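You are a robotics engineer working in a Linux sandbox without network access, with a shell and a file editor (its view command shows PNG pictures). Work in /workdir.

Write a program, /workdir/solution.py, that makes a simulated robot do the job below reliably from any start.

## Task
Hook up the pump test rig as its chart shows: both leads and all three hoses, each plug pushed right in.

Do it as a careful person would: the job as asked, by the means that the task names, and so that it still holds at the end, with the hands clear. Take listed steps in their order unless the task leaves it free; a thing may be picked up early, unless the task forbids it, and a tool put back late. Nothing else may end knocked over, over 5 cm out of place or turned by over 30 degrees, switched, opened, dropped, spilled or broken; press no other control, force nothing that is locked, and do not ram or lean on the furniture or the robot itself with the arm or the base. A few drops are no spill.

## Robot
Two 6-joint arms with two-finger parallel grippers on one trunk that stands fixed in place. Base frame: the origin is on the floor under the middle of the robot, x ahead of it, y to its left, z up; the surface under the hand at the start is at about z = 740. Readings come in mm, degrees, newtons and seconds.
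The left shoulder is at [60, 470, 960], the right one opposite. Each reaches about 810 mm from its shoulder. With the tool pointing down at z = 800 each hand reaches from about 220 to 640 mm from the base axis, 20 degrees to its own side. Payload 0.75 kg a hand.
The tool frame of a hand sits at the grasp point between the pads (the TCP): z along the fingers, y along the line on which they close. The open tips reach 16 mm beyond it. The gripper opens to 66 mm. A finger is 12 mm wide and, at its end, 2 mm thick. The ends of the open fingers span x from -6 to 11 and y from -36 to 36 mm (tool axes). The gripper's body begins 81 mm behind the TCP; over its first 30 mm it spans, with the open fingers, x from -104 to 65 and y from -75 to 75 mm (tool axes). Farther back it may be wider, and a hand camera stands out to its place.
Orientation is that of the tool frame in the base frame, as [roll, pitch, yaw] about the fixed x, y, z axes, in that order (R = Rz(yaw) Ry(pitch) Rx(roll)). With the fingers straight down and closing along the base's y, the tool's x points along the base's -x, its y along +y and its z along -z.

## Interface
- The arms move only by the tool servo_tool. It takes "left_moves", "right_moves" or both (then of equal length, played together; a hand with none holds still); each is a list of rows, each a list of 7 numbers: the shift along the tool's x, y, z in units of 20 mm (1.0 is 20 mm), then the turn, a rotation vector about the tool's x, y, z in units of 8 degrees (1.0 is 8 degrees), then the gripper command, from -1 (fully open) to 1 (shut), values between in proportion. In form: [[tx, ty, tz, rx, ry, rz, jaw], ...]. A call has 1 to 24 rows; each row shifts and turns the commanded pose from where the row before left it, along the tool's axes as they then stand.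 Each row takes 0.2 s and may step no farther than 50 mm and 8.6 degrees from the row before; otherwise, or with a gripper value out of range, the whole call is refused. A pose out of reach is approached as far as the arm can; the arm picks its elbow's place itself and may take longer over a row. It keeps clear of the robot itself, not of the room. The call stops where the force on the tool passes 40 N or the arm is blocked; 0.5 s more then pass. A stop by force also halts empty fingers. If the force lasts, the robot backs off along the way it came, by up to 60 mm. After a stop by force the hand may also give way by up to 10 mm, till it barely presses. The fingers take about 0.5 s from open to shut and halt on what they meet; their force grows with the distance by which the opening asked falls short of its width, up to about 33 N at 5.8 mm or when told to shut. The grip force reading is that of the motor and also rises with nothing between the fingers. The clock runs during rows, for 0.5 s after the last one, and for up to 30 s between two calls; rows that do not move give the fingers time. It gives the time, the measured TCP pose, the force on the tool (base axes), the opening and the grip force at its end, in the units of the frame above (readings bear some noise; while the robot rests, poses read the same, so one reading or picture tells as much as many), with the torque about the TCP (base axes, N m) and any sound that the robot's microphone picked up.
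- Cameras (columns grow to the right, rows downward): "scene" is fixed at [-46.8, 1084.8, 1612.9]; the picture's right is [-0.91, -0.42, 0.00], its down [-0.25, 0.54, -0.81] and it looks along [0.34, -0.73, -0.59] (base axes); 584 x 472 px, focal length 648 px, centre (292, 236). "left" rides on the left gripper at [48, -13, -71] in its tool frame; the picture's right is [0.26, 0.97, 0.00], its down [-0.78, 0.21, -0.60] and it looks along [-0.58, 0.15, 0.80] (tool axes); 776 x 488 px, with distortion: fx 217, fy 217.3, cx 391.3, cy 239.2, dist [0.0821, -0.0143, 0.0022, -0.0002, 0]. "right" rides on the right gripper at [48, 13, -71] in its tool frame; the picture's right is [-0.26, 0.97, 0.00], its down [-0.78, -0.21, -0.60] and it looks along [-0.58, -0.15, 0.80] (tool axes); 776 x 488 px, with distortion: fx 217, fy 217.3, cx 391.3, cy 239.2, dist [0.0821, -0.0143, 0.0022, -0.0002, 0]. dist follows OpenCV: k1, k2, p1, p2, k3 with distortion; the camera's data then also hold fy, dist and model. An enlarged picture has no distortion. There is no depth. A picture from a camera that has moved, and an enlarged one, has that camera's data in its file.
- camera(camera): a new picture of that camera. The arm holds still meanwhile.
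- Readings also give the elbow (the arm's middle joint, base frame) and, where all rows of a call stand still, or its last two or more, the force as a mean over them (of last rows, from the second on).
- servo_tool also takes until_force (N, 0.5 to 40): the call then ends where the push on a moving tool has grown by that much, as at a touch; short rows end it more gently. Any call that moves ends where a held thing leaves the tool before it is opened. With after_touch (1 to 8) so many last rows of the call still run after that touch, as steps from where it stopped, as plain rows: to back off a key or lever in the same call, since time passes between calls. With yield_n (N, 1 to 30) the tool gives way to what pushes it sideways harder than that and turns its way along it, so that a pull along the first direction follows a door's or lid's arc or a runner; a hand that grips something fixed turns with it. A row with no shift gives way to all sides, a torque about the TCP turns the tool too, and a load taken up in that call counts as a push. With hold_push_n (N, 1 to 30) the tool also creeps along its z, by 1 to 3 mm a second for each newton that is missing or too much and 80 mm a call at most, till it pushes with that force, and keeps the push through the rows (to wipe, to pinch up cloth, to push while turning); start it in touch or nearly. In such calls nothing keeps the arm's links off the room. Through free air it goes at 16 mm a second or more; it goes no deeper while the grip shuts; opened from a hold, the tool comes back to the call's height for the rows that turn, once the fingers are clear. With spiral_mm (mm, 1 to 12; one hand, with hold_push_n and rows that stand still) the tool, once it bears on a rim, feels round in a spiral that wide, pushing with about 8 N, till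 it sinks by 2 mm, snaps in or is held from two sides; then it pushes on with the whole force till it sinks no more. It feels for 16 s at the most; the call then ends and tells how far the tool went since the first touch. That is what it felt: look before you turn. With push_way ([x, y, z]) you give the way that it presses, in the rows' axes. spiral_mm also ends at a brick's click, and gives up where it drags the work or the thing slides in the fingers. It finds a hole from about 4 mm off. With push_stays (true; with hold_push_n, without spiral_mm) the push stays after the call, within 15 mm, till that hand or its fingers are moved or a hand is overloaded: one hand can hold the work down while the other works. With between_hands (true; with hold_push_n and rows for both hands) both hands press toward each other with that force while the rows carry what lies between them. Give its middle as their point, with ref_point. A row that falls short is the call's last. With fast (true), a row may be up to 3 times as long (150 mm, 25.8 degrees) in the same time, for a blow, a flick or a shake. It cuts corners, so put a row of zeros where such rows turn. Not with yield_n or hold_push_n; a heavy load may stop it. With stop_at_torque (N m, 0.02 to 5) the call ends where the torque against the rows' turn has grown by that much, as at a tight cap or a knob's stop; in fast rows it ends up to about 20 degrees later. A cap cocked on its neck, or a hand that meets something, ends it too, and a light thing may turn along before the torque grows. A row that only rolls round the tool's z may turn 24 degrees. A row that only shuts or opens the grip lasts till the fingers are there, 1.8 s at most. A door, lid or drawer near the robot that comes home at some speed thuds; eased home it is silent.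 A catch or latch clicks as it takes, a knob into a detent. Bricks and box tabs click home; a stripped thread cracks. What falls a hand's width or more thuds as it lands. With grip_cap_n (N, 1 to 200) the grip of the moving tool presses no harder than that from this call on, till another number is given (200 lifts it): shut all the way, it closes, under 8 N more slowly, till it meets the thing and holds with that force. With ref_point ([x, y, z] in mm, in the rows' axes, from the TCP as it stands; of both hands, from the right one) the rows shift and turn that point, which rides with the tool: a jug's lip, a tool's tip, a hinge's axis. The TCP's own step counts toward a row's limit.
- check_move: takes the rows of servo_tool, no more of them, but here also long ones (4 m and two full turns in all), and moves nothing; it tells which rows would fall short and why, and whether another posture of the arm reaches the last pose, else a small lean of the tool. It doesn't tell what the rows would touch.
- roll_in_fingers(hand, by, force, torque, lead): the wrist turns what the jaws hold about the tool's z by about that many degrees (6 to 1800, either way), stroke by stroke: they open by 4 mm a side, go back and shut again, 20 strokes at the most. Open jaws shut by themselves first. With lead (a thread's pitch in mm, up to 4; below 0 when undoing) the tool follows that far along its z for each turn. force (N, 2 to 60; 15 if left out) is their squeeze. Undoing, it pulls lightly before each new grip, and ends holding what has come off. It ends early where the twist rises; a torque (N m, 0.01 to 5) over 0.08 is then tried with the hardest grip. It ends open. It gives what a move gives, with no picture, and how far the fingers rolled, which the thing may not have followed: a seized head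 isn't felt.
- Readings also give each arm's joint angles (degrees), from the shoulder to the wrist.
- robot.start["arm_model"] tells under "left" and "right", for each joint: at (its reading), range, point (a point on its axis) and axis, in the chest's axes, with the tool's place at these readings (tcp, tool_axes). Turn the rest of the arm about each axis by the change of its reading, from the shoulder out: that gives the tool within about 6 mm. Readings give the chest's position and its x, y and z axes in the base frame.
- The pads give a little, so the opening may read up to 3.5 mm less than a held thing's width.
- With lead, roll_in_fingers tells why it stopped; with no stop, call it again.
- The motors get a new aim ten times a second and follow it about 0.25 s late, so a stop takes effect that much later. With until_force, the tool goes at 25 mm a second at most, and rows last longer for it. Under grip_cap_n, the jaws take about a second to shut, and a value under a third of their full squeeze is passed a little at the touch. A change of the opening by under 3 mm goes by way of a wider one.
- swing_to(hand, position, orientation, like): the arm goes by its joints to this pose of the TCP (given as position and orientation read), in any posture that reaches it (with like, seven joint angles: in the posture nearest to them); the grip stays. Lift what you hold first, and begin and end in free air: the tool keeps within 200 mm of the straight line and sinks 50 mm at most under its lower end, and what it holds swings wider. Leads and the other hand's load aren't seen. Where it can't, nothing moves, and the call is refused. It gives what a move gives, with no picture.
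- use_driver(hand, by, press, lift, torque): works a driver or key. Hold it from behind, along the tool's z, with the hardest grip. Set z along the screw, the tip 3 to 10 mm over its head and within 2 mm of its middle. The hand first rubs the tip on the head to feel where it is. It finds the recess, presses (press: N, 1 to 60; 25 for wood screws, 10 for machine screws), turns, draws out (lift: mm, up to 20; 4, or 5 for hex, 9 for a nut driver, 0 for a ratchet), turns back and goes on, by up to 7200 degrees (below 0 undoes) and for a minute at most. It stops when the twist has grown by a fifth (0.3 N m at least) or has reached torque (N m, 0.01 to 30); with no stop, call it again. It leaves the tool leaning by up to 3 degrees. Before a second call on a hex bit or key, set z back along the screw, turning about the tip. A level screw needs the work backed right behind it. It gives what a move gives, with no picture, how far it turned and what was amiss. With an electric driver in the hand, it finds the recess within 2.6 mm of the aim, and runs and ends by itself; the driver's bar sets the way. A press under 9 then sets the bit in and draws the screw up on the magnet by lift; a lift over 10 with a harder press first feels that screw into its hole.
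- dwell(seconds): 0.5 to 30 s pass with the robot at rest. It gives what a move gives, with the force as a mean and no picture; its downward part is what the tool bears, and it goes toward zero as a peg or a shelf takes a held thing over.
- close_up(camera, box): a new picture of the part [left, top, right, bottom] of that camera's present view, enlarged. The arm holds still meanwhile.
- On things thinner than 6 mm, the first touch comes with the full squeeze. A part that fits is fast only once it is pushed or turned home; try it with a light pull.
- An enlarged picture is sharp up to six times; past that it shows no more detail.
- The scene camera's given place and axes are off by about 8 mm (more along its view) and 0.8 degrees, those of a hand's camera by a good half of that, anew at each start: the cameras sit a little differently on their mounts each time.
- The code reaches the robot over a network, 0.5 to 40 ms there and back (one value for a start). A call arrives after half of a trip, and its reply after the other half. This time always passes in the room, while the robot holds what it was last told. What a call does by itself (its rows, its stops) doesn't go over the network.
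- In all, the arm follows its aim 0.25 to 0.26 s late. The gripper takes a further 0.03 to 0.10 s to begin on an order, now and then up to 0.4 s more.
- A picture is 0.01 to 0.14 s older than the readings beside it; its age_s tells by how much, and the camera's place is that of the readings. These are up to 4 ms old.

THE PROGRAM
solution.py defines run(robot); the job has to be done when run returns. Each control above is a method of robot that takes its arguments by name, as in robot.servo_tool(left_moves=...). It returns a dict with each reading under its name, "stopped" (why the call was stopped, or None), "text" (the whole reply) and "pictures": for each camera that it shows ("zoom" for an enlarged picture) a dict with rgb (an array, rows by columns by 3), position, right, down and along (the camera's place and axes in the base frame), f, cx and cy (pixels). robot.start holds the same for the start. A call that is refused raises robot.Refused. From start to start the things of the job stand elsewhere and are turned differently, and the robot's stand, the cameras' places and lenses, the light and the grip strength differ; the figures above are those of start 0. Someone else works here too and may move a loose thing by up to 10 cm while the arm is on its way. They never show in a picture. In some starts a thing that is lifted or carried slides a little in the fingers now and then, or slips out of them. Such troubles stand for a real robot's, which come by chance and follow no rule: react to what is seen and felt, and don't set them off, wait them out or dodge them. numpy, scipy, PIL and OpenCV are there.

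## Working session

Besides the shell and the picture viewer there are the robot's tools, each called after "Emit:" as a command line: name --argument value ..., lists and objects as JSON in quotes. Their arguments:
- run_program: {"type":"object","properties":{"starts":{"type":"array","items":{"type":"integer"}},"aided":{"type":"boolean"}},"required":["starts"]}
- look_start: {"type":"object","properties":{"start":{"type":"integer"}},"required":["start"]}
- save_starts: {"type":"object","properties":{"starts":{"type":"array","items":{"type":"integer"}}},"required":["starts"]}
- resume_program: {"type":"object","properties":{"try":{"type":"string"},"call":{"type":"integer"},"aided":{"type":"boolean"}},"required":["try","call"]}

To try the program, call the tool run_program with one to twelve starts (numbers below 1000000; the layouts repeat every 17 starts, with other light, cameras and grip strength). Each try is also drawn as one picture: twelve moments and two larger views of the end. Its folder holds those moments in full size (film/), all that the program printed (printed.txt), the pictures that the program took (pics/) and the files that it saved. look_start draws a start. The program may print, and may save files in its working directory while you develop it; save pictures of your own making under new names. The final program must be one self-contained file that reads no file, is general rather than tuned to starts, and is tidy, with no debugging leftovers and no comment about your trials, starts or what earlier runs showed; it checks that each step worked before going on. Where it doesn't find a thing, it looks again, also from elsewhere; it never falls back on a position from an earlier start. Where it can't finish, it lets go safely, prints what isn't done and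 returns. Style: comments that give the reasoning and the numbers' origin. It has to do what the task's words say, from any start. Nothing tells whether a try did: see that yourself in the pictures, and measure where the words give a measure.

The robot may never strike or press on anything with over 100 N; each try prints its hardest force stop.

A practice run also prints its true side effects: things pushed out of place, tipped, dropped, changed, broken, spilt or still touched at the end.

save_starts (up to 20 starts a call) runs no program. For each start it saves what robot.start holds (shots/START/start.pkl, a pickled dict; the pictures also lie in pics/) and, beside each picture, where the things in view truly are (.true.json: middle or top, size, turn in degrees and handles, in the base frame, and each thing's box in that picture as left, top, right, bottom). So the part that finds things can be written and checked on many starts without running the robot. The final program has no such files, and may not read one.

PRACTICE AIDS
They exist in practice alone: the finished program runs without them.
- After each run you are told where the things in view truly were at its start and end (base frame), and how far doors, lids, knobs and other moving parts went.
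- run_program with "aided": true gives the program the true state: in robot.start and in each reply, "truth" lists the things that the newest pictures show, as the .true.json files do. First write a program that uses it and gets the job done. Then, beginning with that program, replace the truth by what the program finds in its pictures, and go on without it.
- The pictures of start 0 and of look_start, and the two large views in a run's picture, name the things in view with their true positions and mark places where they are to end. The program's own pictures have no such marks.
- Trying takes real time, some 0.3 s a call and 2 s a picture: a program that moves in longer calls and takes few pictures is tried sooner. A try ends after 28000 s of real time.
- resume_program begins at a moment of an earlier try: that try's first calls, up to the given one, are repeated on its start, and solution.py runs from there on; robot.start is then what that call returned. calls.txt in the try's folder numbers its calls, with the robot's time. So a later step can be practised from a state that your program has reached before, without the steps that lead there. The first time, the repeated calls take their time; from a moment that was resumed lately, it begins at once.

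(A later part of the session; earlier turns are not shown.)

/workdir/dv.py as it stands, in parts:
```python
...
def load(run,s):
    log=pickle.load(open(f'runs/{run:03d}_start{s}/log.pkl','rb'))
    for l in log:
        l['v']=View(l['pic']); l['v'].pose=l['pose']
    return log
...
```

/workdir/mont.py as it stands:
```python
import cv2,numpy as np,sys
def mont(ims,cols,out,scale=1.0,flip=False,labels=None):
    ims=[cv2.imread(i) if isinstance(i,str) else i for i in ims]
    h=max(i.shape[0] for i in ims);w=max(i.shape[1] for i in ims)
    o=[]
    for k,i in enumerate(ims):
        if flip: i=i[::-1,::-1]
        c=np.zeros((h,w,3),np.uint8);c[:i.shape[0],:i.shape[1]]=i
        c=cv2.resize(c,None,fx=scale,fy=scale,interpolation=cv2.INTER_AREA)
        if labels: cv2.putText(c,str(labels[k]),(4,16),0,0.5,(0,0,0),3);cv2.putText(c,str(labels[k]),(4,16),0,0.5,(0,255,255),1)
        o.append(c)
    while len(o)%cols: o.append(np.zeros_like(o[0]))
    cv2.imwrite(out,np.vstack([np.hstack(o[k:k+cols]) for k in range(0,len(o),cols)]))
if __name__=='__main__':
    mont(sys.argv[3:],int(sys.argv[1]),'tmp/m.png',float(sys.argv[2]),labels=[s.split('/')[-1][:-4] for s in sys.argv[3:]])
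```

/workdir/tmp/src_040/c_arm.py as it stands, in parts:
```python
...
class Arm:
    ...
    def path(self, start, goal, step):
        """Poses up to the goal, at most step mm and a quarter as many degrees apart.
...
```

```bash
cd /workdir && md5sum solution.py && wc -l solution.py && ls runs | tail -5
```

```text
6b050a414190139052cb9bb4d793b869  solution.py
1478 solution.py
040_start5004
040_start5005
040_start5006
040_start5007
040_start5008
```

Emit:
run_program --starts '[5009,5010,5011,5012,5013,5014,5015,5016]'

```text
start 5009: the program ran to its end; ended at 760 s after 482 calls; force stops 0; side effects: none; picture: runs/041_start5009/film.png
truly, at the start (base frame, mm): red lead middle [322.0, 355.0, 743.0]; red power plug middle [436.0, 404.0, 748.0], turned -83.0 degrees; red power plug middle [444.0, 335.0, 748.0], turned -83.0 degrees; black lead middle [357.0, 167.0, 743.0]; black power plug middle [442.0, 258.0, 748.0], turned -59.0 degrees; black power plug middle [477.0, 198.0, 748.0], turned -59.0 degrees; blue hose middle [326.0, 55.0, 744.0]; blue hose plug middle [421.0, 137.0, 748.0], turned -66.0 degrees; blue hose plug middle [450.0, 73.0, 748.0], turned -66.0 degrees; yellow hose middle [317.0, -67.0, 744.0]; yellow hose plug middle [432.0, -18.0, 748.0], turned -83.0 degrees; yellow hose plug middle [440.0, -87.0, 748.0], turned -83.0 degrees; green hose middle [348.0, -166.0, 744.0]; green hose plug middle [472.0, -177.0, 748.0], turned -111.0 degrees; green hose plug middle [447.0, -242.0, 748.0], turned -111.0 degrees; cell pack middle [320.0, -355.0, 748.0], turned 0.0 degrees
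truly, at the end (base frame, mm): red lead middle [398.0, 346.0, 767.0]; red power plug middle [510.0, 418.0, 792.0], turned -90.0 degrees; red power plug middle [510.0, 268.0, 792.0], turned -90.0 degrees; black lead middle [400.0, 269.0, 766.0]; black power plug middle [510.0, 358.0, 792.0], turned -90.0 degrees; black power plug middle [510.0, 179.0, 792.0], turned -90.0 degrees; blue hose middle [397.0, 56.0, 768.0]; blue hose plug middle [512.0, 123.0, 792.0], turned -90.0 degrees; blue hose plug middle [512.0, -12.0, 793.0], turned -90.0 degrees; yellow hose middle [409.0, -53.0, 768.0]; yellow hose plug middle [512.0, 67.0, 792.0], turned -91.0 degrees; yellow hose plug middle [512.0, -170.0, 792.0], turned -90.0 degrees; green hose middle [399.0, -164.0, 766.0]; green hose plug middle [512.0, -82.0, 792.0], turned -90.0 degrees; green hose plug middle [512.0, -234.0, 792.0], turned -90.0 degrees; brown spares box right front ear middle [280.0, -521.0, 741.0], turned to -0.0 degrees (shut 90.0, open 0.0)
truly, parts that move: brown spares box right front ear turns from 90 (shut) to 0 (open) degrees: -0 at the start, -0 to -0 on the way, -0 at the end
Setback with the yellow cable: the fingers don't get down beside the plug
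Setback with the yellow cable: the fingers don't get down beside the plug
All ten plugs are seen right in.

start 5010: the program ran to its end; ended at 708 s after 457 calls; force stops 0; side effects: none; picture: runs/041_start5010/film.png
truly, at the start (base frame, mm): red lead middle [275.0, 225.0, 744.0]; red power plug middle [395.0, 257.0, 748.0], turned -92.0 degrees; red power plug middle [393.0, 187.0, 748.0], turned -92.0 degrees; black lead middle [355.0, 259.0, 743.0]; black power plug middle [479.0, 263.0, 748.0], turned -104.0 degrees; black power plug middle [462.0, 195.0, 748.0], turned -104.0 degrees; blue hose middle [296.0, 39.0, 744.0]; blue hose plug middle [414.0, 82.0, 748.0], turned -86.0 degrees; blue hose plug middle [418.0, 12.0, 748.0], turned -86.0 degrees; yellow hose middle [351.0, -164.0, 745.0]; yellow hose plug middle [461.0, -105.0, 748.0], turned -78.0 degrees; yellow hose plug middle [476.0, -173.0, 748.0], turned -78.0 degrees; green hose middle [350.0, -242.0, 745.0]; green hose plug middle [470.0, -275.0, 748.0], turned -121.0 degrees; green hose plug middle [434.0, -335.0, 748.0], turned -121.0 degrees; cell pack middle [320.0, -405.0, 748.0], turned 0.0 degrees
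truly, at the end (base frame, mm): red lead middle [397.0, 295.0, 766.0]; red power plug middle [509.0, 368.0, 792.0], turned -89.0 degrees; red power plug middle [509.0, 218.0, 792.0], turned -90.0 degrees; black lead middle [401.0, 223.0, 767.0]; black power plug middle [510.0, 308.0, 792.0], turned -90.0 degrees; black power plug middle [509.0, 129.0, 793.0], turned -90.0 degrees; blue hose middle [397.0, 7.0, 767.0]; blue hose plug middle [512.0, 73.0, 792.0], turned -90.0 degrees; blue hose plug middle [512.0, -62.0, 792.0], turned -90.0 degrees; yellow hose middle [407.0, -101.0, 772.0]; yellow hose plug middle [512.0, 17.0, 792.0], turned -90.0 degrees; yellow hose plug middle [512.0, -219.0, 792.0], turned -91.0 degrees; green hose middle [398.0, -204.0, 766.0]; green hose plug middle [512.0, -132.0, 792.0], turned -90.0 degrees; green hose plug middle [512.0, -284.0, 792.0], turned -90.0 degrees; cell pack middle [320.0, -405.0, 748.0], turned 0.0 degrees
All ten plugs are seen right in.

start 5011: the program ran to its end; ended at 677 s after 430 calls; force stops 0; side effects: none; picture: runs/041_start5011/film.png
truly, at the start (base frame, mm): red lead middle [341.0, 305.0, 743.0]; red power plug middle [465.0, 299.0, 748.0], turned -109.0 degrees; red power plug middle [442.0, 233.0, 748.0], turned -109.0 degrees; black lead middle [317.0, 155.0, 743.0]; black power plug middle [437.0, 128.0, 748.0], turned -119.0 degrees; black power plug middle [403.0, 67.0, 748.0], turned -119.0 degrees; blue hose middle [349.0, -73.0, 744.0]; blue hose plug middle [455.0, -8.0, 748.0], turned -75.0 degrees; blue hose plug middle [474.0, -75.0, 748.0], turned -75.0 degrees; yellow hose middle [262.0, -214.0, 746.0]; yellow hose plug middle [381.0, -174.0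, 748.0], turned -93.0 degrees; yellow hose plug middle [383.0, -246.0, 749.0], turned -87.0 degrees; green hose middle [305.0, -275.0, 744.0]; green hose plug middle [430.0, -289.0, 748.0], turned -113.0 degrees; green hose plug middle [403.0, -354.0, 748.0], turned -113.0 degrees; cell pack middle [320.0, -505.0, 748.0], turned 0.0 degrees
truly, at the end (base frame, mm): red lead middle [398.0, 195.0, 766.0]; red power plug middle [510.0, 268.0, 792.0], turned -90.0 degrees; red power plug middle [510.0, 118.0, 792.0], turned -90.0 degrees; black lead middle [400.0, 118.0, 765.0]; black power plug middle [509.0, 208.0, 791.0], turned -90.0 degrees; black power plug middle [510.0, 29.0, 792.0], turned -90.0 degrees; blue hose middle [397.0, -93.0, 767.0]; blue hose plug middle [512.0, -27.0, 792.0], turned -90.0 degrees; blue hose plug middle [512.0, -162.0, 792.0], turned -90.0 degrees; yellow hose middle [407.0, -202.0, 775.0]; yellow hose plug middle [512.0, -83.0, 792.0], turned -90.0 degrees; yellow hose plug middle [512.0, -320.0, 792.0], turned -90.0 degrees; green hose middle [398.0, -309.0, 767.0]; green hose plug middle [512.0, -232.0, 792.0], turned -90.0 degrees; green hose plug middle [512.0, -384.0, 792.0], turned -90.0 degrees; cell pack middle [320.0, -505.0, 748.0], turned 0.0 degrees
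All ten plugs are seen right in.

start 5012: the program ran to its end; ended at 711 s after 450 calls; force stops 0; side effects: none; picture: runs/041_start5012/film.png
truly, at the start (base frame, mm): red lead middle [357.0, 363.0, 743.0]; red power plug middle [481.0, 369.0, 748.0], turned -104.0 degrees; red power plug middle [464.0, 301.0, 748.0], turned -104.0 degrees; black lead middle [359.0, 166.0, 743.0]; black power plug middle [482.0, 184.0, 748.0], turned -98.0 degrees; black power plug middle [472.0, 115.0, 748.0], turned -98.0 degrees; blue hose middle [334.0, 66.0, 744.0]; blue hose plug middle [458.0, 49.0, 748.0], turned -114.0 degrees; blue hose plug middle [429.0, -15.0, 748.0], turned -114.0 degrees; yellow hose middle [290.0, -183.0, 744.0]; yellow hose plug middle [397.0, -109.0, 748.0], turned -66.0 degrees; yellow hose plug middle [412.0, -180.0, 748.0], turned -68.0 degrees; green hose middle [304.0, -299.0, 744.0]; green hose plug middle [421.0, -245.0, 748.0], turned -79.0 degrees; green hose plug middle [425.0, -315.0, 748.0], turned -80.0 degrees; cell pack middle [320.0, -405.0, 748.0], turned 0.0 degrees
truly, at the end (base frame, mm): red lead middle [397.0, 294.0, 765.0]; red power plug middle [510.0, 368.0, 792.0], turned -90.0 degrees; red power plug middle [509.0, 218.0, 791.0], turned -90.0 degrees; black lead middle [400.0, 218.0, 767.0]; black power plug middle [510.0, 308.0, 792.0], turned -90.0 degrees; black power plug middle [510.0, 129.0, 792.0], turned -90.0 degrees; blue hose middle [397.0, 7.0, 767.0]; blue hose plug middle [512.0, 73.0, 792.0], turned -90.0 degrees; blue hose plug middle [512.0, -62.0, 792.0], turned -90.0 degrees; yellow hose middle [408.0, -101.0, 770.0]; yellow hose plug middle [512.0,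 17.0, 792.0], turned -90.0 degrees; yellow hose plug middle [512.0, -220.0, 792.0], turned -90.0 degrees; green hose middle [398.0, -209.0, 767.0]; green hose plug middle [512.0, -132.0, 792.0], turned -90.0 degrees; green hose plug middle [512.0, -284.0, 792.0], turned -90.0 degrees; cell pack middle [320.0, -405.0, 748.0], turned 0.0 degrees
All ten plugs are seen right in.

start 5013: the program ran to its end; ended at 653 s after 424 calls; force stops 0; side effects: none; picture: runs/041_start5013/film.png
truly, at the start (base frame, mm): red lead middle [275.0, 313.0, 743.0]; red power plug middle [398.0, 300.0, 748.0], turned -112.0 degrees; red power plug middle [371.0, 235.0, 748.0], turned -112.0 degrees; black lead middle [389.0, 238.0, 743.0]; black power plug middle [499.0, 296.0, 748.0], turned -79.0 degrees; black power plug middle [513.0, 227.0, 748.0], turned -79.0 degrees; blue hose middle [349.0, 96.0, 744.0]; blue hose plug middle [473.0, 114.0, 748.0], turned -98.0 degrees; blue hose plug middle [463.0, 45.0, 748.0], turned -98.0 degrees; yellow hose middle [351.0, -86.0, 744.0]; yellow hose plug middle [468.0, -40.0, 748.0], turned -85.0 degrees; yellow hose plug middle [474.0, -110.0, 748.0], turned -85.0 degrees; green hose middle [331.0, -186.0, 744.0]; green hose plug middle [456.0, -179.0, 748.0], turned -103.0 degrees; green hose plug middle [440.0, -247.0, 748.0], turned -103.0 degrees; cell pack middle [370.0, -355.0, 748.0], turned 0.0 degrees
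truly, at the end (base frame, mm): red lead middle [447.0, 344.0, 766.0]; red power plug middle [559.0, 418.0, 792.0], turned -89.0 degrees; red power plug middle [559.0, 268.0, 791.0], turned -89.0 degrees; black lead middle [451.0, 267.0, 766.0]; black power plug middle [560.0, 358.0, 792.0], turned -90.0 degrees; black power plug middle [560.0, 179.0, 792.0], turned -90.0 degrees; blue hose middle [447.0, 56.0, 766.0]; blue hose plug middle [562.0, 123.0, 792.0], turned -90.0 degrees; blue hose plug middle [562.0, -12.0, 792.0], turned -90.0 degrees; yellow hose middle [458.0, -51.0, 771.0]; yellow hose plug middle [562.0, 67.0, 792.0], turned -88.0 degrees; yellow hose plug middle [562.0, -170.0, 792.0], turned -90.0 degrees; green hose middle [448.0, -158.0, 767.0]; green hose plug middle [562.0, -82.0, 792.0], turned -90.0 degrees; green hose plug middle [562.0, -234.0, 792.0], turned -90.0 degrees; brown spares box right front ear middle [330.0, -521.0, 741.0], turned to -0.0 degrees (shut 90.0, open 0.0)
truly, parts that move: brown spares box right front ear turns from 90 (shut) to 0 (open) degrees: -0 at the start, -0 to -0 on the way, -0 at the end; brown spares box inner wall turns from 90 (shut) to 0 (open) degrees: -0 at the start, -0 to -0 on the way, -0 at the end
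All ten plugs are seen right in.

start 5014: the program ran to its end; ended at 684 s after 422 calls; force stops 0; side effects: none; picture: runs/041_start5014/film.png
truly, at the start (base frame, mm): red lead middle [282.0, 330.0, 743.0]; red power plug middle [398.0, 374.0, 748.0], turned -85.0 degrees; red power plug middle [403.0, 305.0, 748.0], turned -85.0 degrees; black lead middle [295.0, 228.0, 743.0]; black power plug middle [417.0, 248.0, 748.0], turned -97.0 degrees; black power plug middle [409.0, 179.0, 748.0], turned -97.0 degrees; blue hose middle [268.0, 61.0, 746.0]; blue hose plug middle [390.0, 85.0, 748.0], turned -95.0 degrees; blue hose plug middle [385.0, 15.0, 748.0], turned -95.0 degrees; yellow hose middle [334.0, 7.0, 744.0]; yellow hose plug middle [459.0, 17.0, 748.0], turned -101.0 degrees; yellow hose plug middle [445.0, -51.0, 748.0], turned -101.0 degrees; green hose middle [283.0, -198.0, 744.0]; green hose plug middle [409.0, -191.0, 748.0], turned -103.0 degrees; green hose plug middle [393.0, -259.0, 748.0], turned -103.0 degrees; cell pack middle [320.0, -405.0, 748.0], turned 0.0 degrees
truly, at the end (base frame, mm): red lead middle [397.0, 294.0, 767.0]; red power plug middle [510.0, 368.0, 792.0], turned -89.0 degrees; red power plug middle [510.0, 218.0, 792.0], turned -90.0 degrees; black lead middle [400.0, 216.0, 765.0]; black power plug middle [510.0, 308.0, 792.0], turned -89.0 degrees; black power plug middle [509.0, 129.0, 791.0], turned -90.0 degrees; blue hose middle [397.0, 4.0, 767.0]; blue hose plug middle [512.0, 73.0, 792.0], turned -90.0 degrees; blue hose plug middle [512.0, -62.0, 792.0], turned -90.0 degrees; yellow hose middle [408.0, -100.0, 770.0]; yellow hose plug middle [512.0, 17.0, 792.0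], turned -90.0 degrees; yellow hose plug middle [512.0, -220.0, 792.0], turned -90.0 degrees; green hose middle [398.0, -209.0, 767.0]; green hose plug middle [512.0, -132.0, 792.0], turned -90.0 degrees; green hose plug middle [512.0, -284.0, 792.0], turned -90.0 degrees; cell pack middle [320.0, -405.0, 748.0], turned 0.0 degrees
truly, parts that move: brown spares box inner wall turns from 90 (shut) to 0 (open) degrees: -0 at the start, -0 to -0 on the way, -0 at the end
All ten plugs are seen right in.

start 5015: the program ran to its end; ended at 692 s after 431 calls; force stops 0; side effects: none; picture: runs/041_start5015/film.png
truly, at the start (base frame, mm): red lead middle [328.0, 513.0, 743.0]; red power plug middle [443.0, 467.0, 748.0], turned -128.0 degrees; red power plug middle [399.0, 412.0, 748.0], turned -128.0 degrees; black lead middle [360.0, 279.0, 743.0]; black power plug middle [473.0, 328.0, 748.0], turned -83.0 degrees; black power plug middle [482.0, 259.0, 748.0], turned -83.0 degrees; blue hose middle [290.0, 243.0, 745.0]; blue hose plug middle [410.0, 205.0, 749.0], turned -123.0 degrees; blue hose plug middle [371.0, 148.0, 748.0], turned -124.0 degrees; yellow hose middle [338.0, 31.0, 744.0]; yellow hose plug middle [462.0, 47.0, 748.0], turned -99.0 degrees; yellow hose plug middle [452.0, -22.0, 748.0], turned -99.0 degrees; green hose middle [342.0, -143.0, 744.0]; green hose plug middle [444.0, -71.0, 748.0], turned -71.0 degrees; green hose plug middle [467.0, -137.0, 748.0], turned -71.0 degrees; cell pack middle [320.0, -305.0, 748.0], turned 0.0 degrees
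truly, at the end (base frame, mm): red lead middle [397.0, 393.0, 768.0]; red power plug middle [510.0, 468.0, 792.0], turned -89.0 degrees; red power plug middle [510.0, 318.0, 792.0], turned -89.0 degrees; black lead middle [401.0, 318.0, 766.0]; black power plug middle [510.0, 408.0, 792.0], turned -89.0 degrees; black power plug middle [510.0, 229.0, 792.0], turned -90.0 degrees; blue hose middle [397.0, 104.0, 767.0]; blue hose plug middle [512.0, 173.0, 792.0], turned -90.0 degrees; blue hose plug middle [512.0, 38.0, 792.0], turned -90.0 degrees; yellow hose middle [408.0, -2.0, 769.0]; yellow hose plug middle [512.0, 117.0, 792.0], turned -90.0 degrees; yellow hose plug middle [512.0, -120.0, 791.0], turned -90.0 degrees; green hose middle [398.0, -111.0, 766.0]; green hose plug middle [512.0, -32.0, 792.0], turned -89.0 degrees; green hose plug middle [512.0, -184.0, 792.0], turned -90.0 degrees; brown spares box right front ear middle [280.0, -471.0, 741.0], turned to -0.0 degrees (shut 90.0, open 0.0)
truly, parts that move: brown spares box right front ear turns from 90 (shut) to 0 (open) degrees: -0 at the start, -0 to -0 on the way, -0 at the end; brown spares box inner wall turns from 90 (shut) to 0 (open) degrees: -0 at the start, -0 to -0 on the way, -0 at the end; brown spares box wall top turns from 90 (shut) to 0 (open) degrees: -0 at the start, -0 to -0 on the way, -0 at the end
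Setback with the yellow cable: the fingers don't get down beside the plug
All ten plugs are seen right in.

start 5016: the program ran to its end; ended at 615 s after 413 calls; force stops 0; side effects: none; picture: runs/041_start5016/film.png
truly, at the start (base frame, mm): red lead middle [358.0, 455.0, 743.0]; red power plug middle [482.0, 451.0, 748.0], turned -108.0 degrees; red power plug middle [460.0, 384.0, 748.0], turned -108.0 degrees; black lead middle [353.0, 198.0, 743.0]; black power plug middle [434.0, 292.0, 748.0], turned -57.0 degrees; black power plug middle [472.0, 233.0, 748.0], turned -57.0 degrees; blue hose middle [397.0, 92.0, 744.0]; blue hose plug middle [508.0, 151.0, 748.0], turned -78.0 degrees; blue hose plug middle [522.0, 83.0, 748.0], turned -78.0 degrees; yellow hose middle [314.0, -34.0, 744.0]; yellow hose plug middle [439.0, -32.0, 748.0], turned -105.0 degrees; yellow hose plug middle [420.0, -100.0, 748.0], turned -105.0 degrees; green hose middle [333.0, -191.0, 744.0]; green hose plug middle [455.0, -163.0, 748.0], turned -93.0 degrees; green hose plug middle [451.0, -232.0, 748.0], turned -93.0 degrees; cell pack middle [370.0, -355.0, 748.0], turned 0.0 degrees
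truly, at the end (base frame, mm): red lead middle [448.0, 343.0, 767.0]; red power plug middle [560.0, 418.0, 792.0], turned -90.0 degrees; red power plug middle [560.0, 268.0, 792.0], turned -90.0 degrees; black lead middle [450.0, 269.0, 767.0]; black power plug middle [560.0, 358.0, 792.0], turned -89.0 degrees; black power plug middle [559.0, 179.0, 793.0], turned -90.0 degrees; blue hose middle [447.0, 56.0, 767.0]; blue hose plug middle [562.0, 123.0, 792.0], turned -90.0 degrees; blue hose plug middle [562.0, -11.0, 792.0], turned -91.0 degrees; yellow hose middle [458.0, -50.0, 771.0]; yellow hose plug middle [562.0, 67.0, 792.0], turned -90.0 degrees; yellow hose plug middle [562.0, -170.0, 792.0], turned -90.0 degrees; green hose middle [448.0, -159.0, 767.0]; green hose plug middle [562.0, -82.0, 792.0], turned -90.0 degrees; green hose plug middle [562.0, -234.0, 792.0], turned -90.0 degrees; brown spares box right front ear middle [330.0, -521.0, 741.0], turned to -0.0 degrees (shut 90.0, open 0.0)
truly, parts that move: brown spares box right front ear turns from 90 (shut) to 0 (open) degrees: -0 at the start, -0 to -0 on the way, -0 at the end
All ten plugs are seen right in.
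```

View /workdir/runs/041_start5009/film.png

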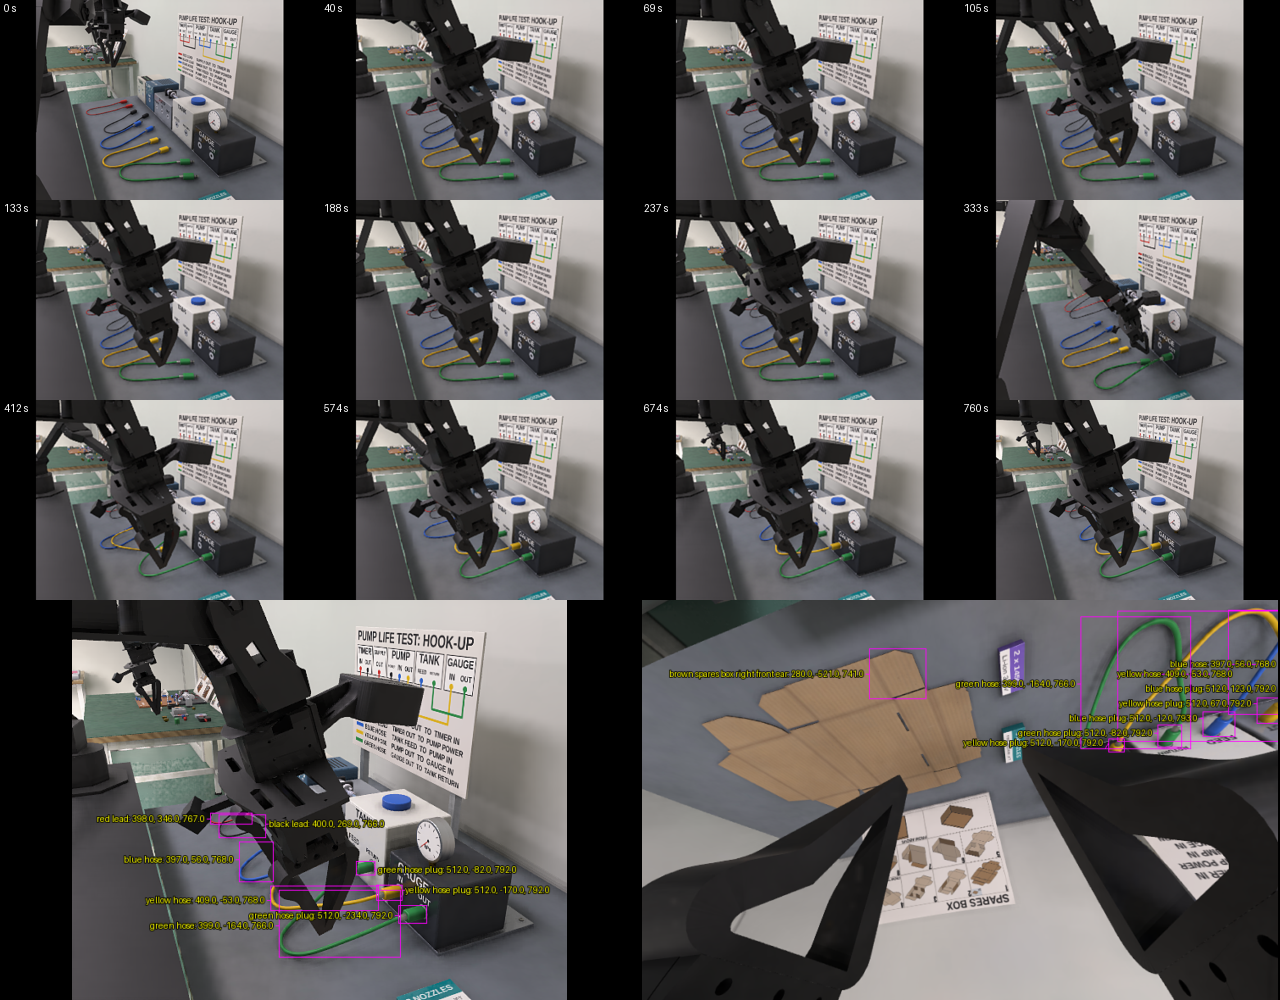

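```bash
cd /workdir && md5sum solution.py && ls runs/041_start5009 runs/041_start5009/film && ls runs/041_start5009/pics | head -20 && ls runs/041_start5009/pics | tail -12 && sed -n 1,110p solution.py
```

```text
6b050a414190139052cb9bb4d793b869  solution.py
runs/041_start5009:
calls.txt
film
film.png
pics
printed.txt
solution.py

runs/041_start5009/film:
00_0s.png
01_40s.png
02_69s.png
03_105s.png
04_133s.png
05_188s.png
06_237s.png
07_333s.png
08_412s.png
09_574s.png
10_674s.png
11_760s.png
000_left.json
000_left.png
000_right.json
000_right.png
000_scene.json
000_scene.png
006_zoom.json
006_zoom.png
008_right.json
008_right.png
011_right.json
011_right.png
013_right.json
013_right.png
016_right.json
016_right.png
022_zoom.json
022_zoom.png
024_left.json
024_left.png
518_zoom.json
518_zoom.png
520_zoom.json
520_zoom.png
522_zoom.json
522_zoom.png
526_zoom.json
526_zoom.png
529_zoom.json
529_zoom.png
531_zoom.json
531_zoom.png
"""Hooks up the pump test rig: two leads and three hoses, ten plugs in all.

The arms' readings are some millimetres and degrees off, and a socket takes its pin from only
2 mm off, so the hand cameras guide every step:

1. Each arm finds the row of sockets, and by it the errors of its own camera and joints.
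2. The plugs are found by colour and outline. The cables are taken in the order in which they
   cover one another least.
3. Each plug is looked at from close above, gripped from behind, shown to the camera together
   with its socket, steered in and pushed till its latch snaps.
4. The gap between every plug and its socket is measured. What stands out or is missing is put
   right, and all are measured again.

Units are mm, degrees and newtons. A pose is a 4 x 4 matrix, in the base frame unless said.
"""
import collections
import contextlib
import itertools

import cv2
import numpy as np
from scipy.spatial.transform import Rotation

# ------------------------------------------------------------------------------- geometry

def rot(vector):
    """Rotation matrix of a rotation vector in degrees."""
    return cv2.Rodrigues(np.radians(np.asarray(vector, float)))[0]


def rotvec(matrix):
    return Rotation.from_matrix(matrix).as_rotvec(degrees=True)


def rx(angle):
    return rot([angle, 0, 0])


def ry(angle):
    return rot([0, angle, 0])


def rz(angle):
    return rot([0, 0, angle])


def frame(axes=np.eye(3), origin=(0, 0, 0)):
    """The pose with these axes and this origin."""
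    pose = np.eye(4)
    pose[:3, :3], pose[:3, 3] = axes, origin
    return pose


def shift(x=0.0, y=0.0, z=0.0):
    return frame(origin=(x, y, z))


def nudge(six):
    """The pose of a shift (mm) followed by a rotation vector (degrees)."""
    return frame(rot(six[3:]), six[:3])


def six_of(pose):
    """The inverse of nudge."""
    return np.r_[pose[:3, 3], rotvec(pose[:3, :3])]


def inv(pose):
    return frame(pose[:3, :3].T, -pose[:3, :3].T @ pose[:3, 3])


def apply(pose, points):
    return np.asarray(points, float) @ pose[:3, :3].T + pose[:3, 3]


def unit(vectors):
    return vectors / (np.linalg.norm(vectors, axis=-1, keepdims=True) + 1e-12)


def slopes(function, x, step=0.01):
    """A function's value at x and its Jacobian there."""
    value = function(x)
    return value, np.stack([(function(x + e) - value) / step for e in np.eye(len(x)) * step], -1)


class View:
    """One picture with its lens.

    given is the camera's pose as the robot reads it; pose is the same once it is corrected.
    """

    def __init__(self, picture):
        self.rgb = picture["rgb"].astype(np.float32)
        self.grey = self.rgb.mean(2)
        self.size = np.array(self.grey.shape[::-1])
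        self.focal = np.array([picture["f"], picture.get("fy", picture["f"])])
        self.centre = np.array([picture["cx"], picture["cy"]])
        self.dist = np.array(picture.get("dist", np.zeros(5)), float)
        axes = np.stack([picture["right"], picture["down"], picture["along"]], 1)
        self.given = frame(Rotation.from_matrix(axes).as_matrix(), picture["position"])
        self.pose = self.given

    def see(self, points):
        """Where points, given in the base frame, appear."""
        return self.pixels(apply(inv(self.pose), points))

    def pixels(self, points):
        """Where points, given in the camera's axes, appear."""
        depth = np.maximum(points[..., 2], 1.0)
        x, y = points[..., 0] / depth, points[..., 1] / depth
```

```bash
cd /workdir && python3 - <<'E'
from PIL import Image, ImageDraw
import glob
ds=sorted(glob.glob('runs/040_start50*')+glob.glob('runs/041_start50*'))
ims=[]
for d in ds:
    im=Image.open(d+'/film/00_0s.png').convert('RGB'); w,h=im.size
    c=im.crop((int(w*.52),int(h*.03),int(w*.88),int(h*.55))).resize((300,350),Image.LANCZOS)
    ImageDraw.Draw(c).text((2,2),d[-4:],fill=(255,0,255)); ims.append(c)
M=Image.new('RGB',(300*6,350*3))
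for i,c in enumerate(ims): M.paste(c,(300*(i%6),350*(i//6)))
M.save('tmp/charts.png'); print(len(ims),im.size)
E
grep -n "get down" -B45 -A12 solution.py | sed -n 1,110p; cat pv.py
```

```text
17 (640, 400)
1001-                    for socket in early.sockets for plug in late.plugs)
1002-                + sum(crowding(straight_course(other), plug)
1003-                      for other in late.plugs for plug in early.plugs))
1004-
1005-    costs = {pair: cost(*pair) for pair in itertools.permutations(cables, 2)}
1006-    return min(itertools.permutations(cables),
1007-               key=lambda order: sum(costs[pair] for pair in itertools.combinations(order, 2)))
1008-
1009-# ------------------------------------------------------------------------------ one plug
1010-
1011-def look_closely(arm, cable, guess):
1012-    """From above a plug, finds its exact pose; if a cable hides it, looks from either side."""
1013-    above = arm.pose
1014-    for aside in (0, -25, 25):
1015-        if aside:
1016-            if ease(arm, [shift(y=aside) @ above]) < 0:
1017-                continue
1018-            arm.travel(shift(y=aside) @ above, step=12)
1019-        view = arm.look(apply(guess, cable.shape.middle), 85)
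1020-        plug, support = refit_tipped(view, cable.colour, cable.shape, guess)
1021-        if support >= 0.5:
1022-            return plug
1023-    cable.duds.append(inv(arm.rig) @ guess)
1024-    raise Failed("the plug doesn't show where it was seen")
1025-
1026-
1027-def grip_plug(way, shape, plug, door=0.0):
1028-    """From above a plug, comes down and grips it; returns its pose in the tool frame.
1029-
1030-    With a door, the fingers come down that far to its left and cross just over it, so that they
1031-    push a cable that hangs above it aside instead of catching it between them.
1032-    """
1033-    arm, plug, tool = way.arm, twisted(plug, way.twist), inv(held_at(way.pitch))
1034-    arm.grip(shape.width + PLAY + 0.3 * abs(way.twist))  # a plug that lies askew is wider
1035-    arm.travel(*(plug @ shift(0, y, z) @ tool
1036-                 for y, z in ((door, LOOK_HEIGHT), (door, OVER_PLUG), (0, OVER_PLUG))), step=10)
1037-    for _ in range(5):  # each go adds the way that is left to the command, a few newtons at most
1038-        arm.travel(plug @ tool, step=8)
1039-        off = apply(inv(plug) @ arm.pose, PAD_POINT) + [GRIP_BACK, 0, 0]
1040-        if np.all(np.abs(off) < [4, 3, 3]):
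1041-            arm.grip(0)
1042-            check_grip(arm, shape)
1043-            return held_at(way.pitch) @ shift(-off[0], 0, -off[2])
1044-        if np.linalg.norm(arm.force) > 20:  # more than friction and a hanging cable explain
1045-            break
1046:    raise Failed("the fingers don't get down beside the plug")
1047-
1048-
1049-def check_grip(arm, shape):
1050-    """Fails unless the fingers' opening fits one plug."""
1051-    # The pads give about 1 mm; a plug gripped by its corners is 2 mm wider, with a cable more.
1052-    if not shape.width - 3 < arm.width < shape.width + 2:
1053-        raise Failed(f"the fingers hold {arm.width:.1f} mm, which isn't one plug")
1054-
1055-
1056-def line_up(arm, cable, held, mouth, farther, margin):
1057-    """Shows plug and socket to the camera together; returns their poses (None: socket not seen).
1058-
import sys,glob,cv2,numpy as np
from mont import mont
ims=[];lab=[]
for a in sys.argv[1:]:
    r,s,*ns=map(int,a.split(','))
    for n in ns:
        f=glob.glob(f'runs/{r:03d}_start{s}/pics/{n:03d}_*.png')[0]
        ims.append((255*(cv2.imread(f)/255.)**.7).astype(np.uint8)); lab.append(f'{s}/{n}')
mont(ims,3,'tmp/m.png',.6,flip=True,labels=lab)
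```

```bash
cd /workdir && head -5 runs/041_start5009/calls.txt | cut -c1-200; for d in runs/040_start50* runs/041_start50*; do cmp -s $d/solution.py solution.py && s=same || s=DIFF; echo "$d $s $(tr '\n' '|' < $d/printed.txt | cut -c1-220)"; done
```

```text
1 5.5 s servo_tool
2 9.4 s servo_tool
3 14.1 s servo_tool
4 14.2 s close_up
5 17.4 s servo_tool
runs/040_start5000 same All ten plugs are seen right in.|
runs/040_start5001 same All ten plugs are seen right in.|
runs/040_start5002 same All ten plugs are seen right in.|
runs/040_start5003 same All ten plugs are seen right in.|
runs/040_start5004 same All ten plugs are seen right in.|
runs/040_start5005 same Setback with the blue cable: the fingers don't get down beside the plug|All ten plugs are seen right in.|
runs/040_start5006 same All ten plugs are seen right in.|
runs/040_start5007 same All ten plugs are seen right in.|
runs/040_start5008 same All ten plugs are seen right in.|
runs/041_start5009 same Setback with the yellow cable: the fingers don't get down beside the plug|Setback with the yellow cable: the fingers don't get down beside the plug|All ten plugs are seen right in.|
runs/041_start5010 same All ten plugs are seen right in.|
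runs/041_start5011 same All ten plugs are seen right in.|
runs/041_start5012 same All ten plugs are seen right in.|
runs/041_start5013 same All ten plugs are seen right in.|
runs/041_start5014 same All ten plugs are seen right in.|
runs/041_start5015 same Setback with the yellow cable: the fingers don't get down beside the plug|All ten plugs are seen right in.|
runs/041_start5016 same All ten plugs are seen right in.|
```

View /workdir/tmp/charts.png

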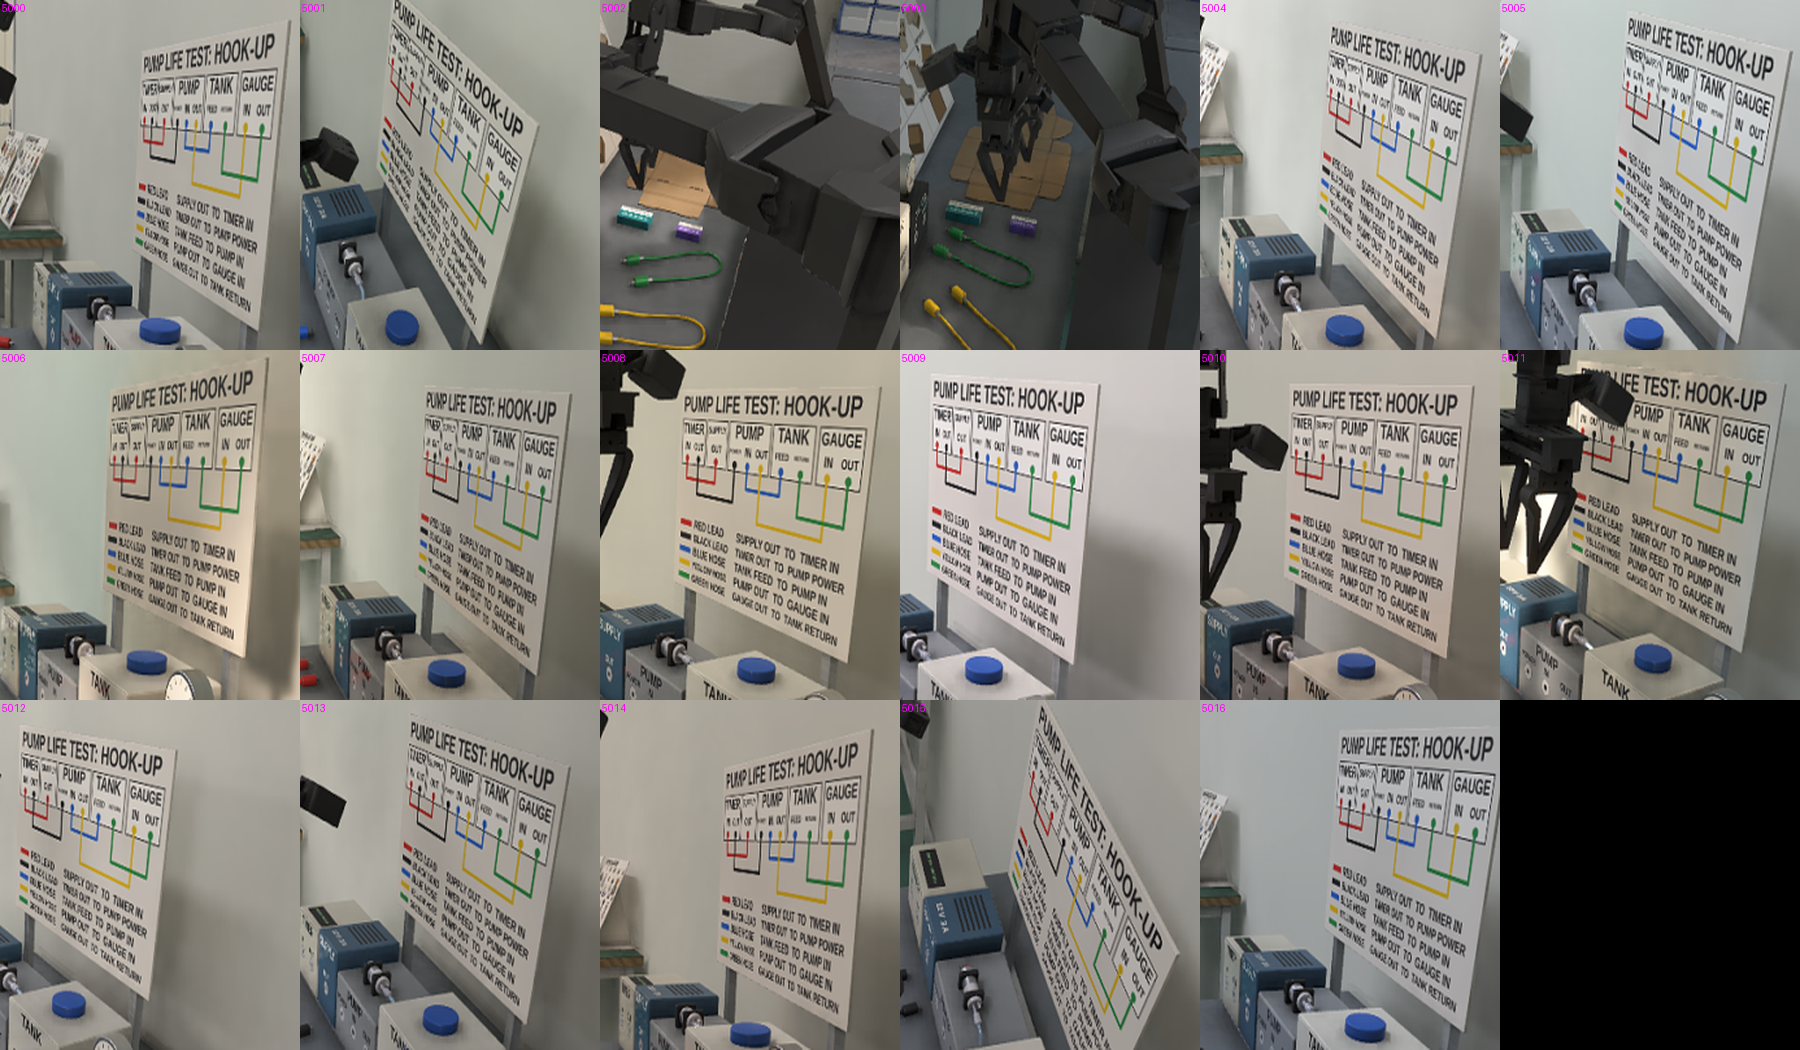

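```bash
cd /workdir && python3 - <<'E'
import json,glob,os,numpy as np
for d,(t0,t1) in (('runs/041_start5009',(380,560)),('runs/041_start5015',(330,520))):
    print(d)
    calls=[l.split() for l in open(d+'/calls.txt')]
    fs=sorted(glob.glob(d+'/pics/*.json'))
    fs=[f for f in fs if not os.path.basename(f).startswith('000')]
    pc=[c for c in calls if c[3] in('close_up','camera')]
    print(len(fs),len(pc))
    for f in fs:
        j=json.load(open(f)); n=int(os.path.basename(f)[:3])
        if 260<n<420: print(os.path.basename(f)[:-5],np.round(j['position']).astype(int).tolist(),end='; ')
    print()
E
```

```text
runs/041_start5009
79 79
275_right [365, -30, 983]; 277_right [439, -113, 985]; 281_zoom [348, -25, 854]; 290_zoom [390, 50, 842]; 291_zoom [390, 50, 842]; 320_right [407, -67, 985]; 322_zoom [356, -29, 838]; 332_right [413, -73, 982]; 334_zoom [371, -18, 838]; 344_right [414, -80, 980]; 347_zoom [370, -13, 845]; 362_zoom [374, -143, 811]; 363_zoom [374, -142, 811]; 391_left [409, 100, 992]; 393_zoom [350, 90, 855]; 401_zoom [390, 106, 840]; 402_zoom [390, 106, 840]; 
runs/041_start5015
65 65
286_right [348, 32, 966]; 291_zoom [364, 38, 843]; 301_zoom [373, 85, 824]; 302_zoom [373, 85, 824]; 330_right [382, -5, 980]; 332_zoom [368, 25, 834]; 343_right [383, -8, 973]; 345_zoom [364, 15, 839]; 355_zoom [377, -95, 811]; 356_zoom [378, -95, 811]; 383_left [356, 150, 984]; 385_zoom [266, 148, 848]; 394_zoom [377, 6, 820]; 395_zoom [377, 6, 820]; 419_left [383, 176, 988]; 
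```

```bash
cd /workdir && python3 pv.py 41,5009,322,334,347 41,5015,330,332,345 && python3 - <<'E'
from PIL import Image
a=[Image.open(f'runs/040_start{s}/film.png').convert('RGB') for s in (5002,5003)]
M=Image.new('RGB',(1280,800))
for i,x in enumerate(a): M.paste(x.crop((0,600,1280,1000)),(0,400*i))
M.save('tmp/ends.png')
E
```

```text
(no output)
```

View /workdir/tmp/m.png

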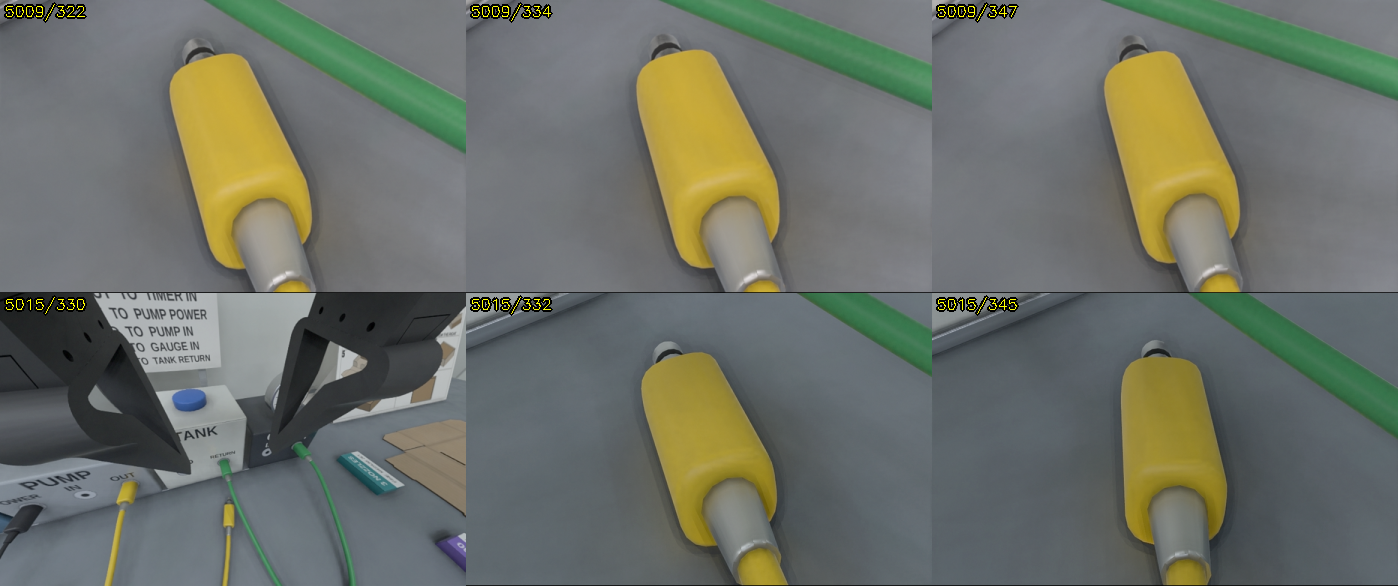

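View /workdir/tmp/ends.png

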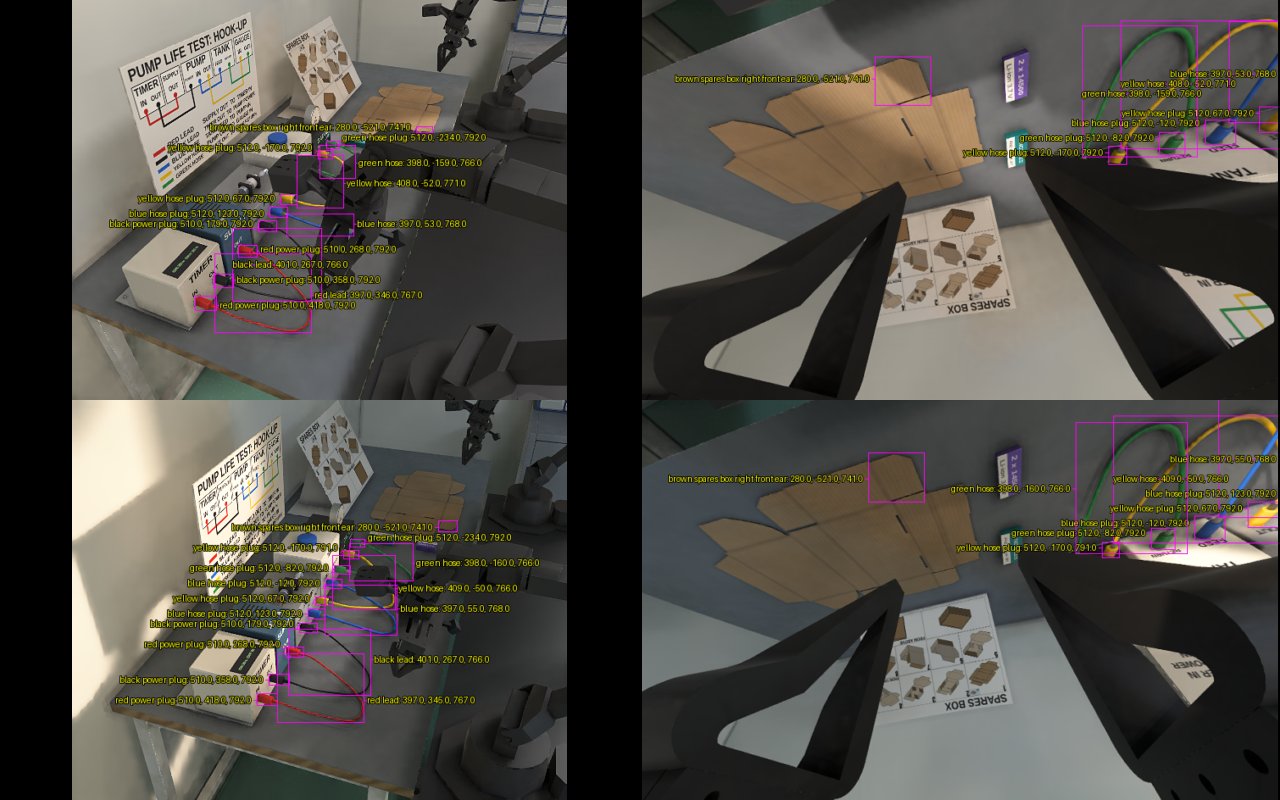

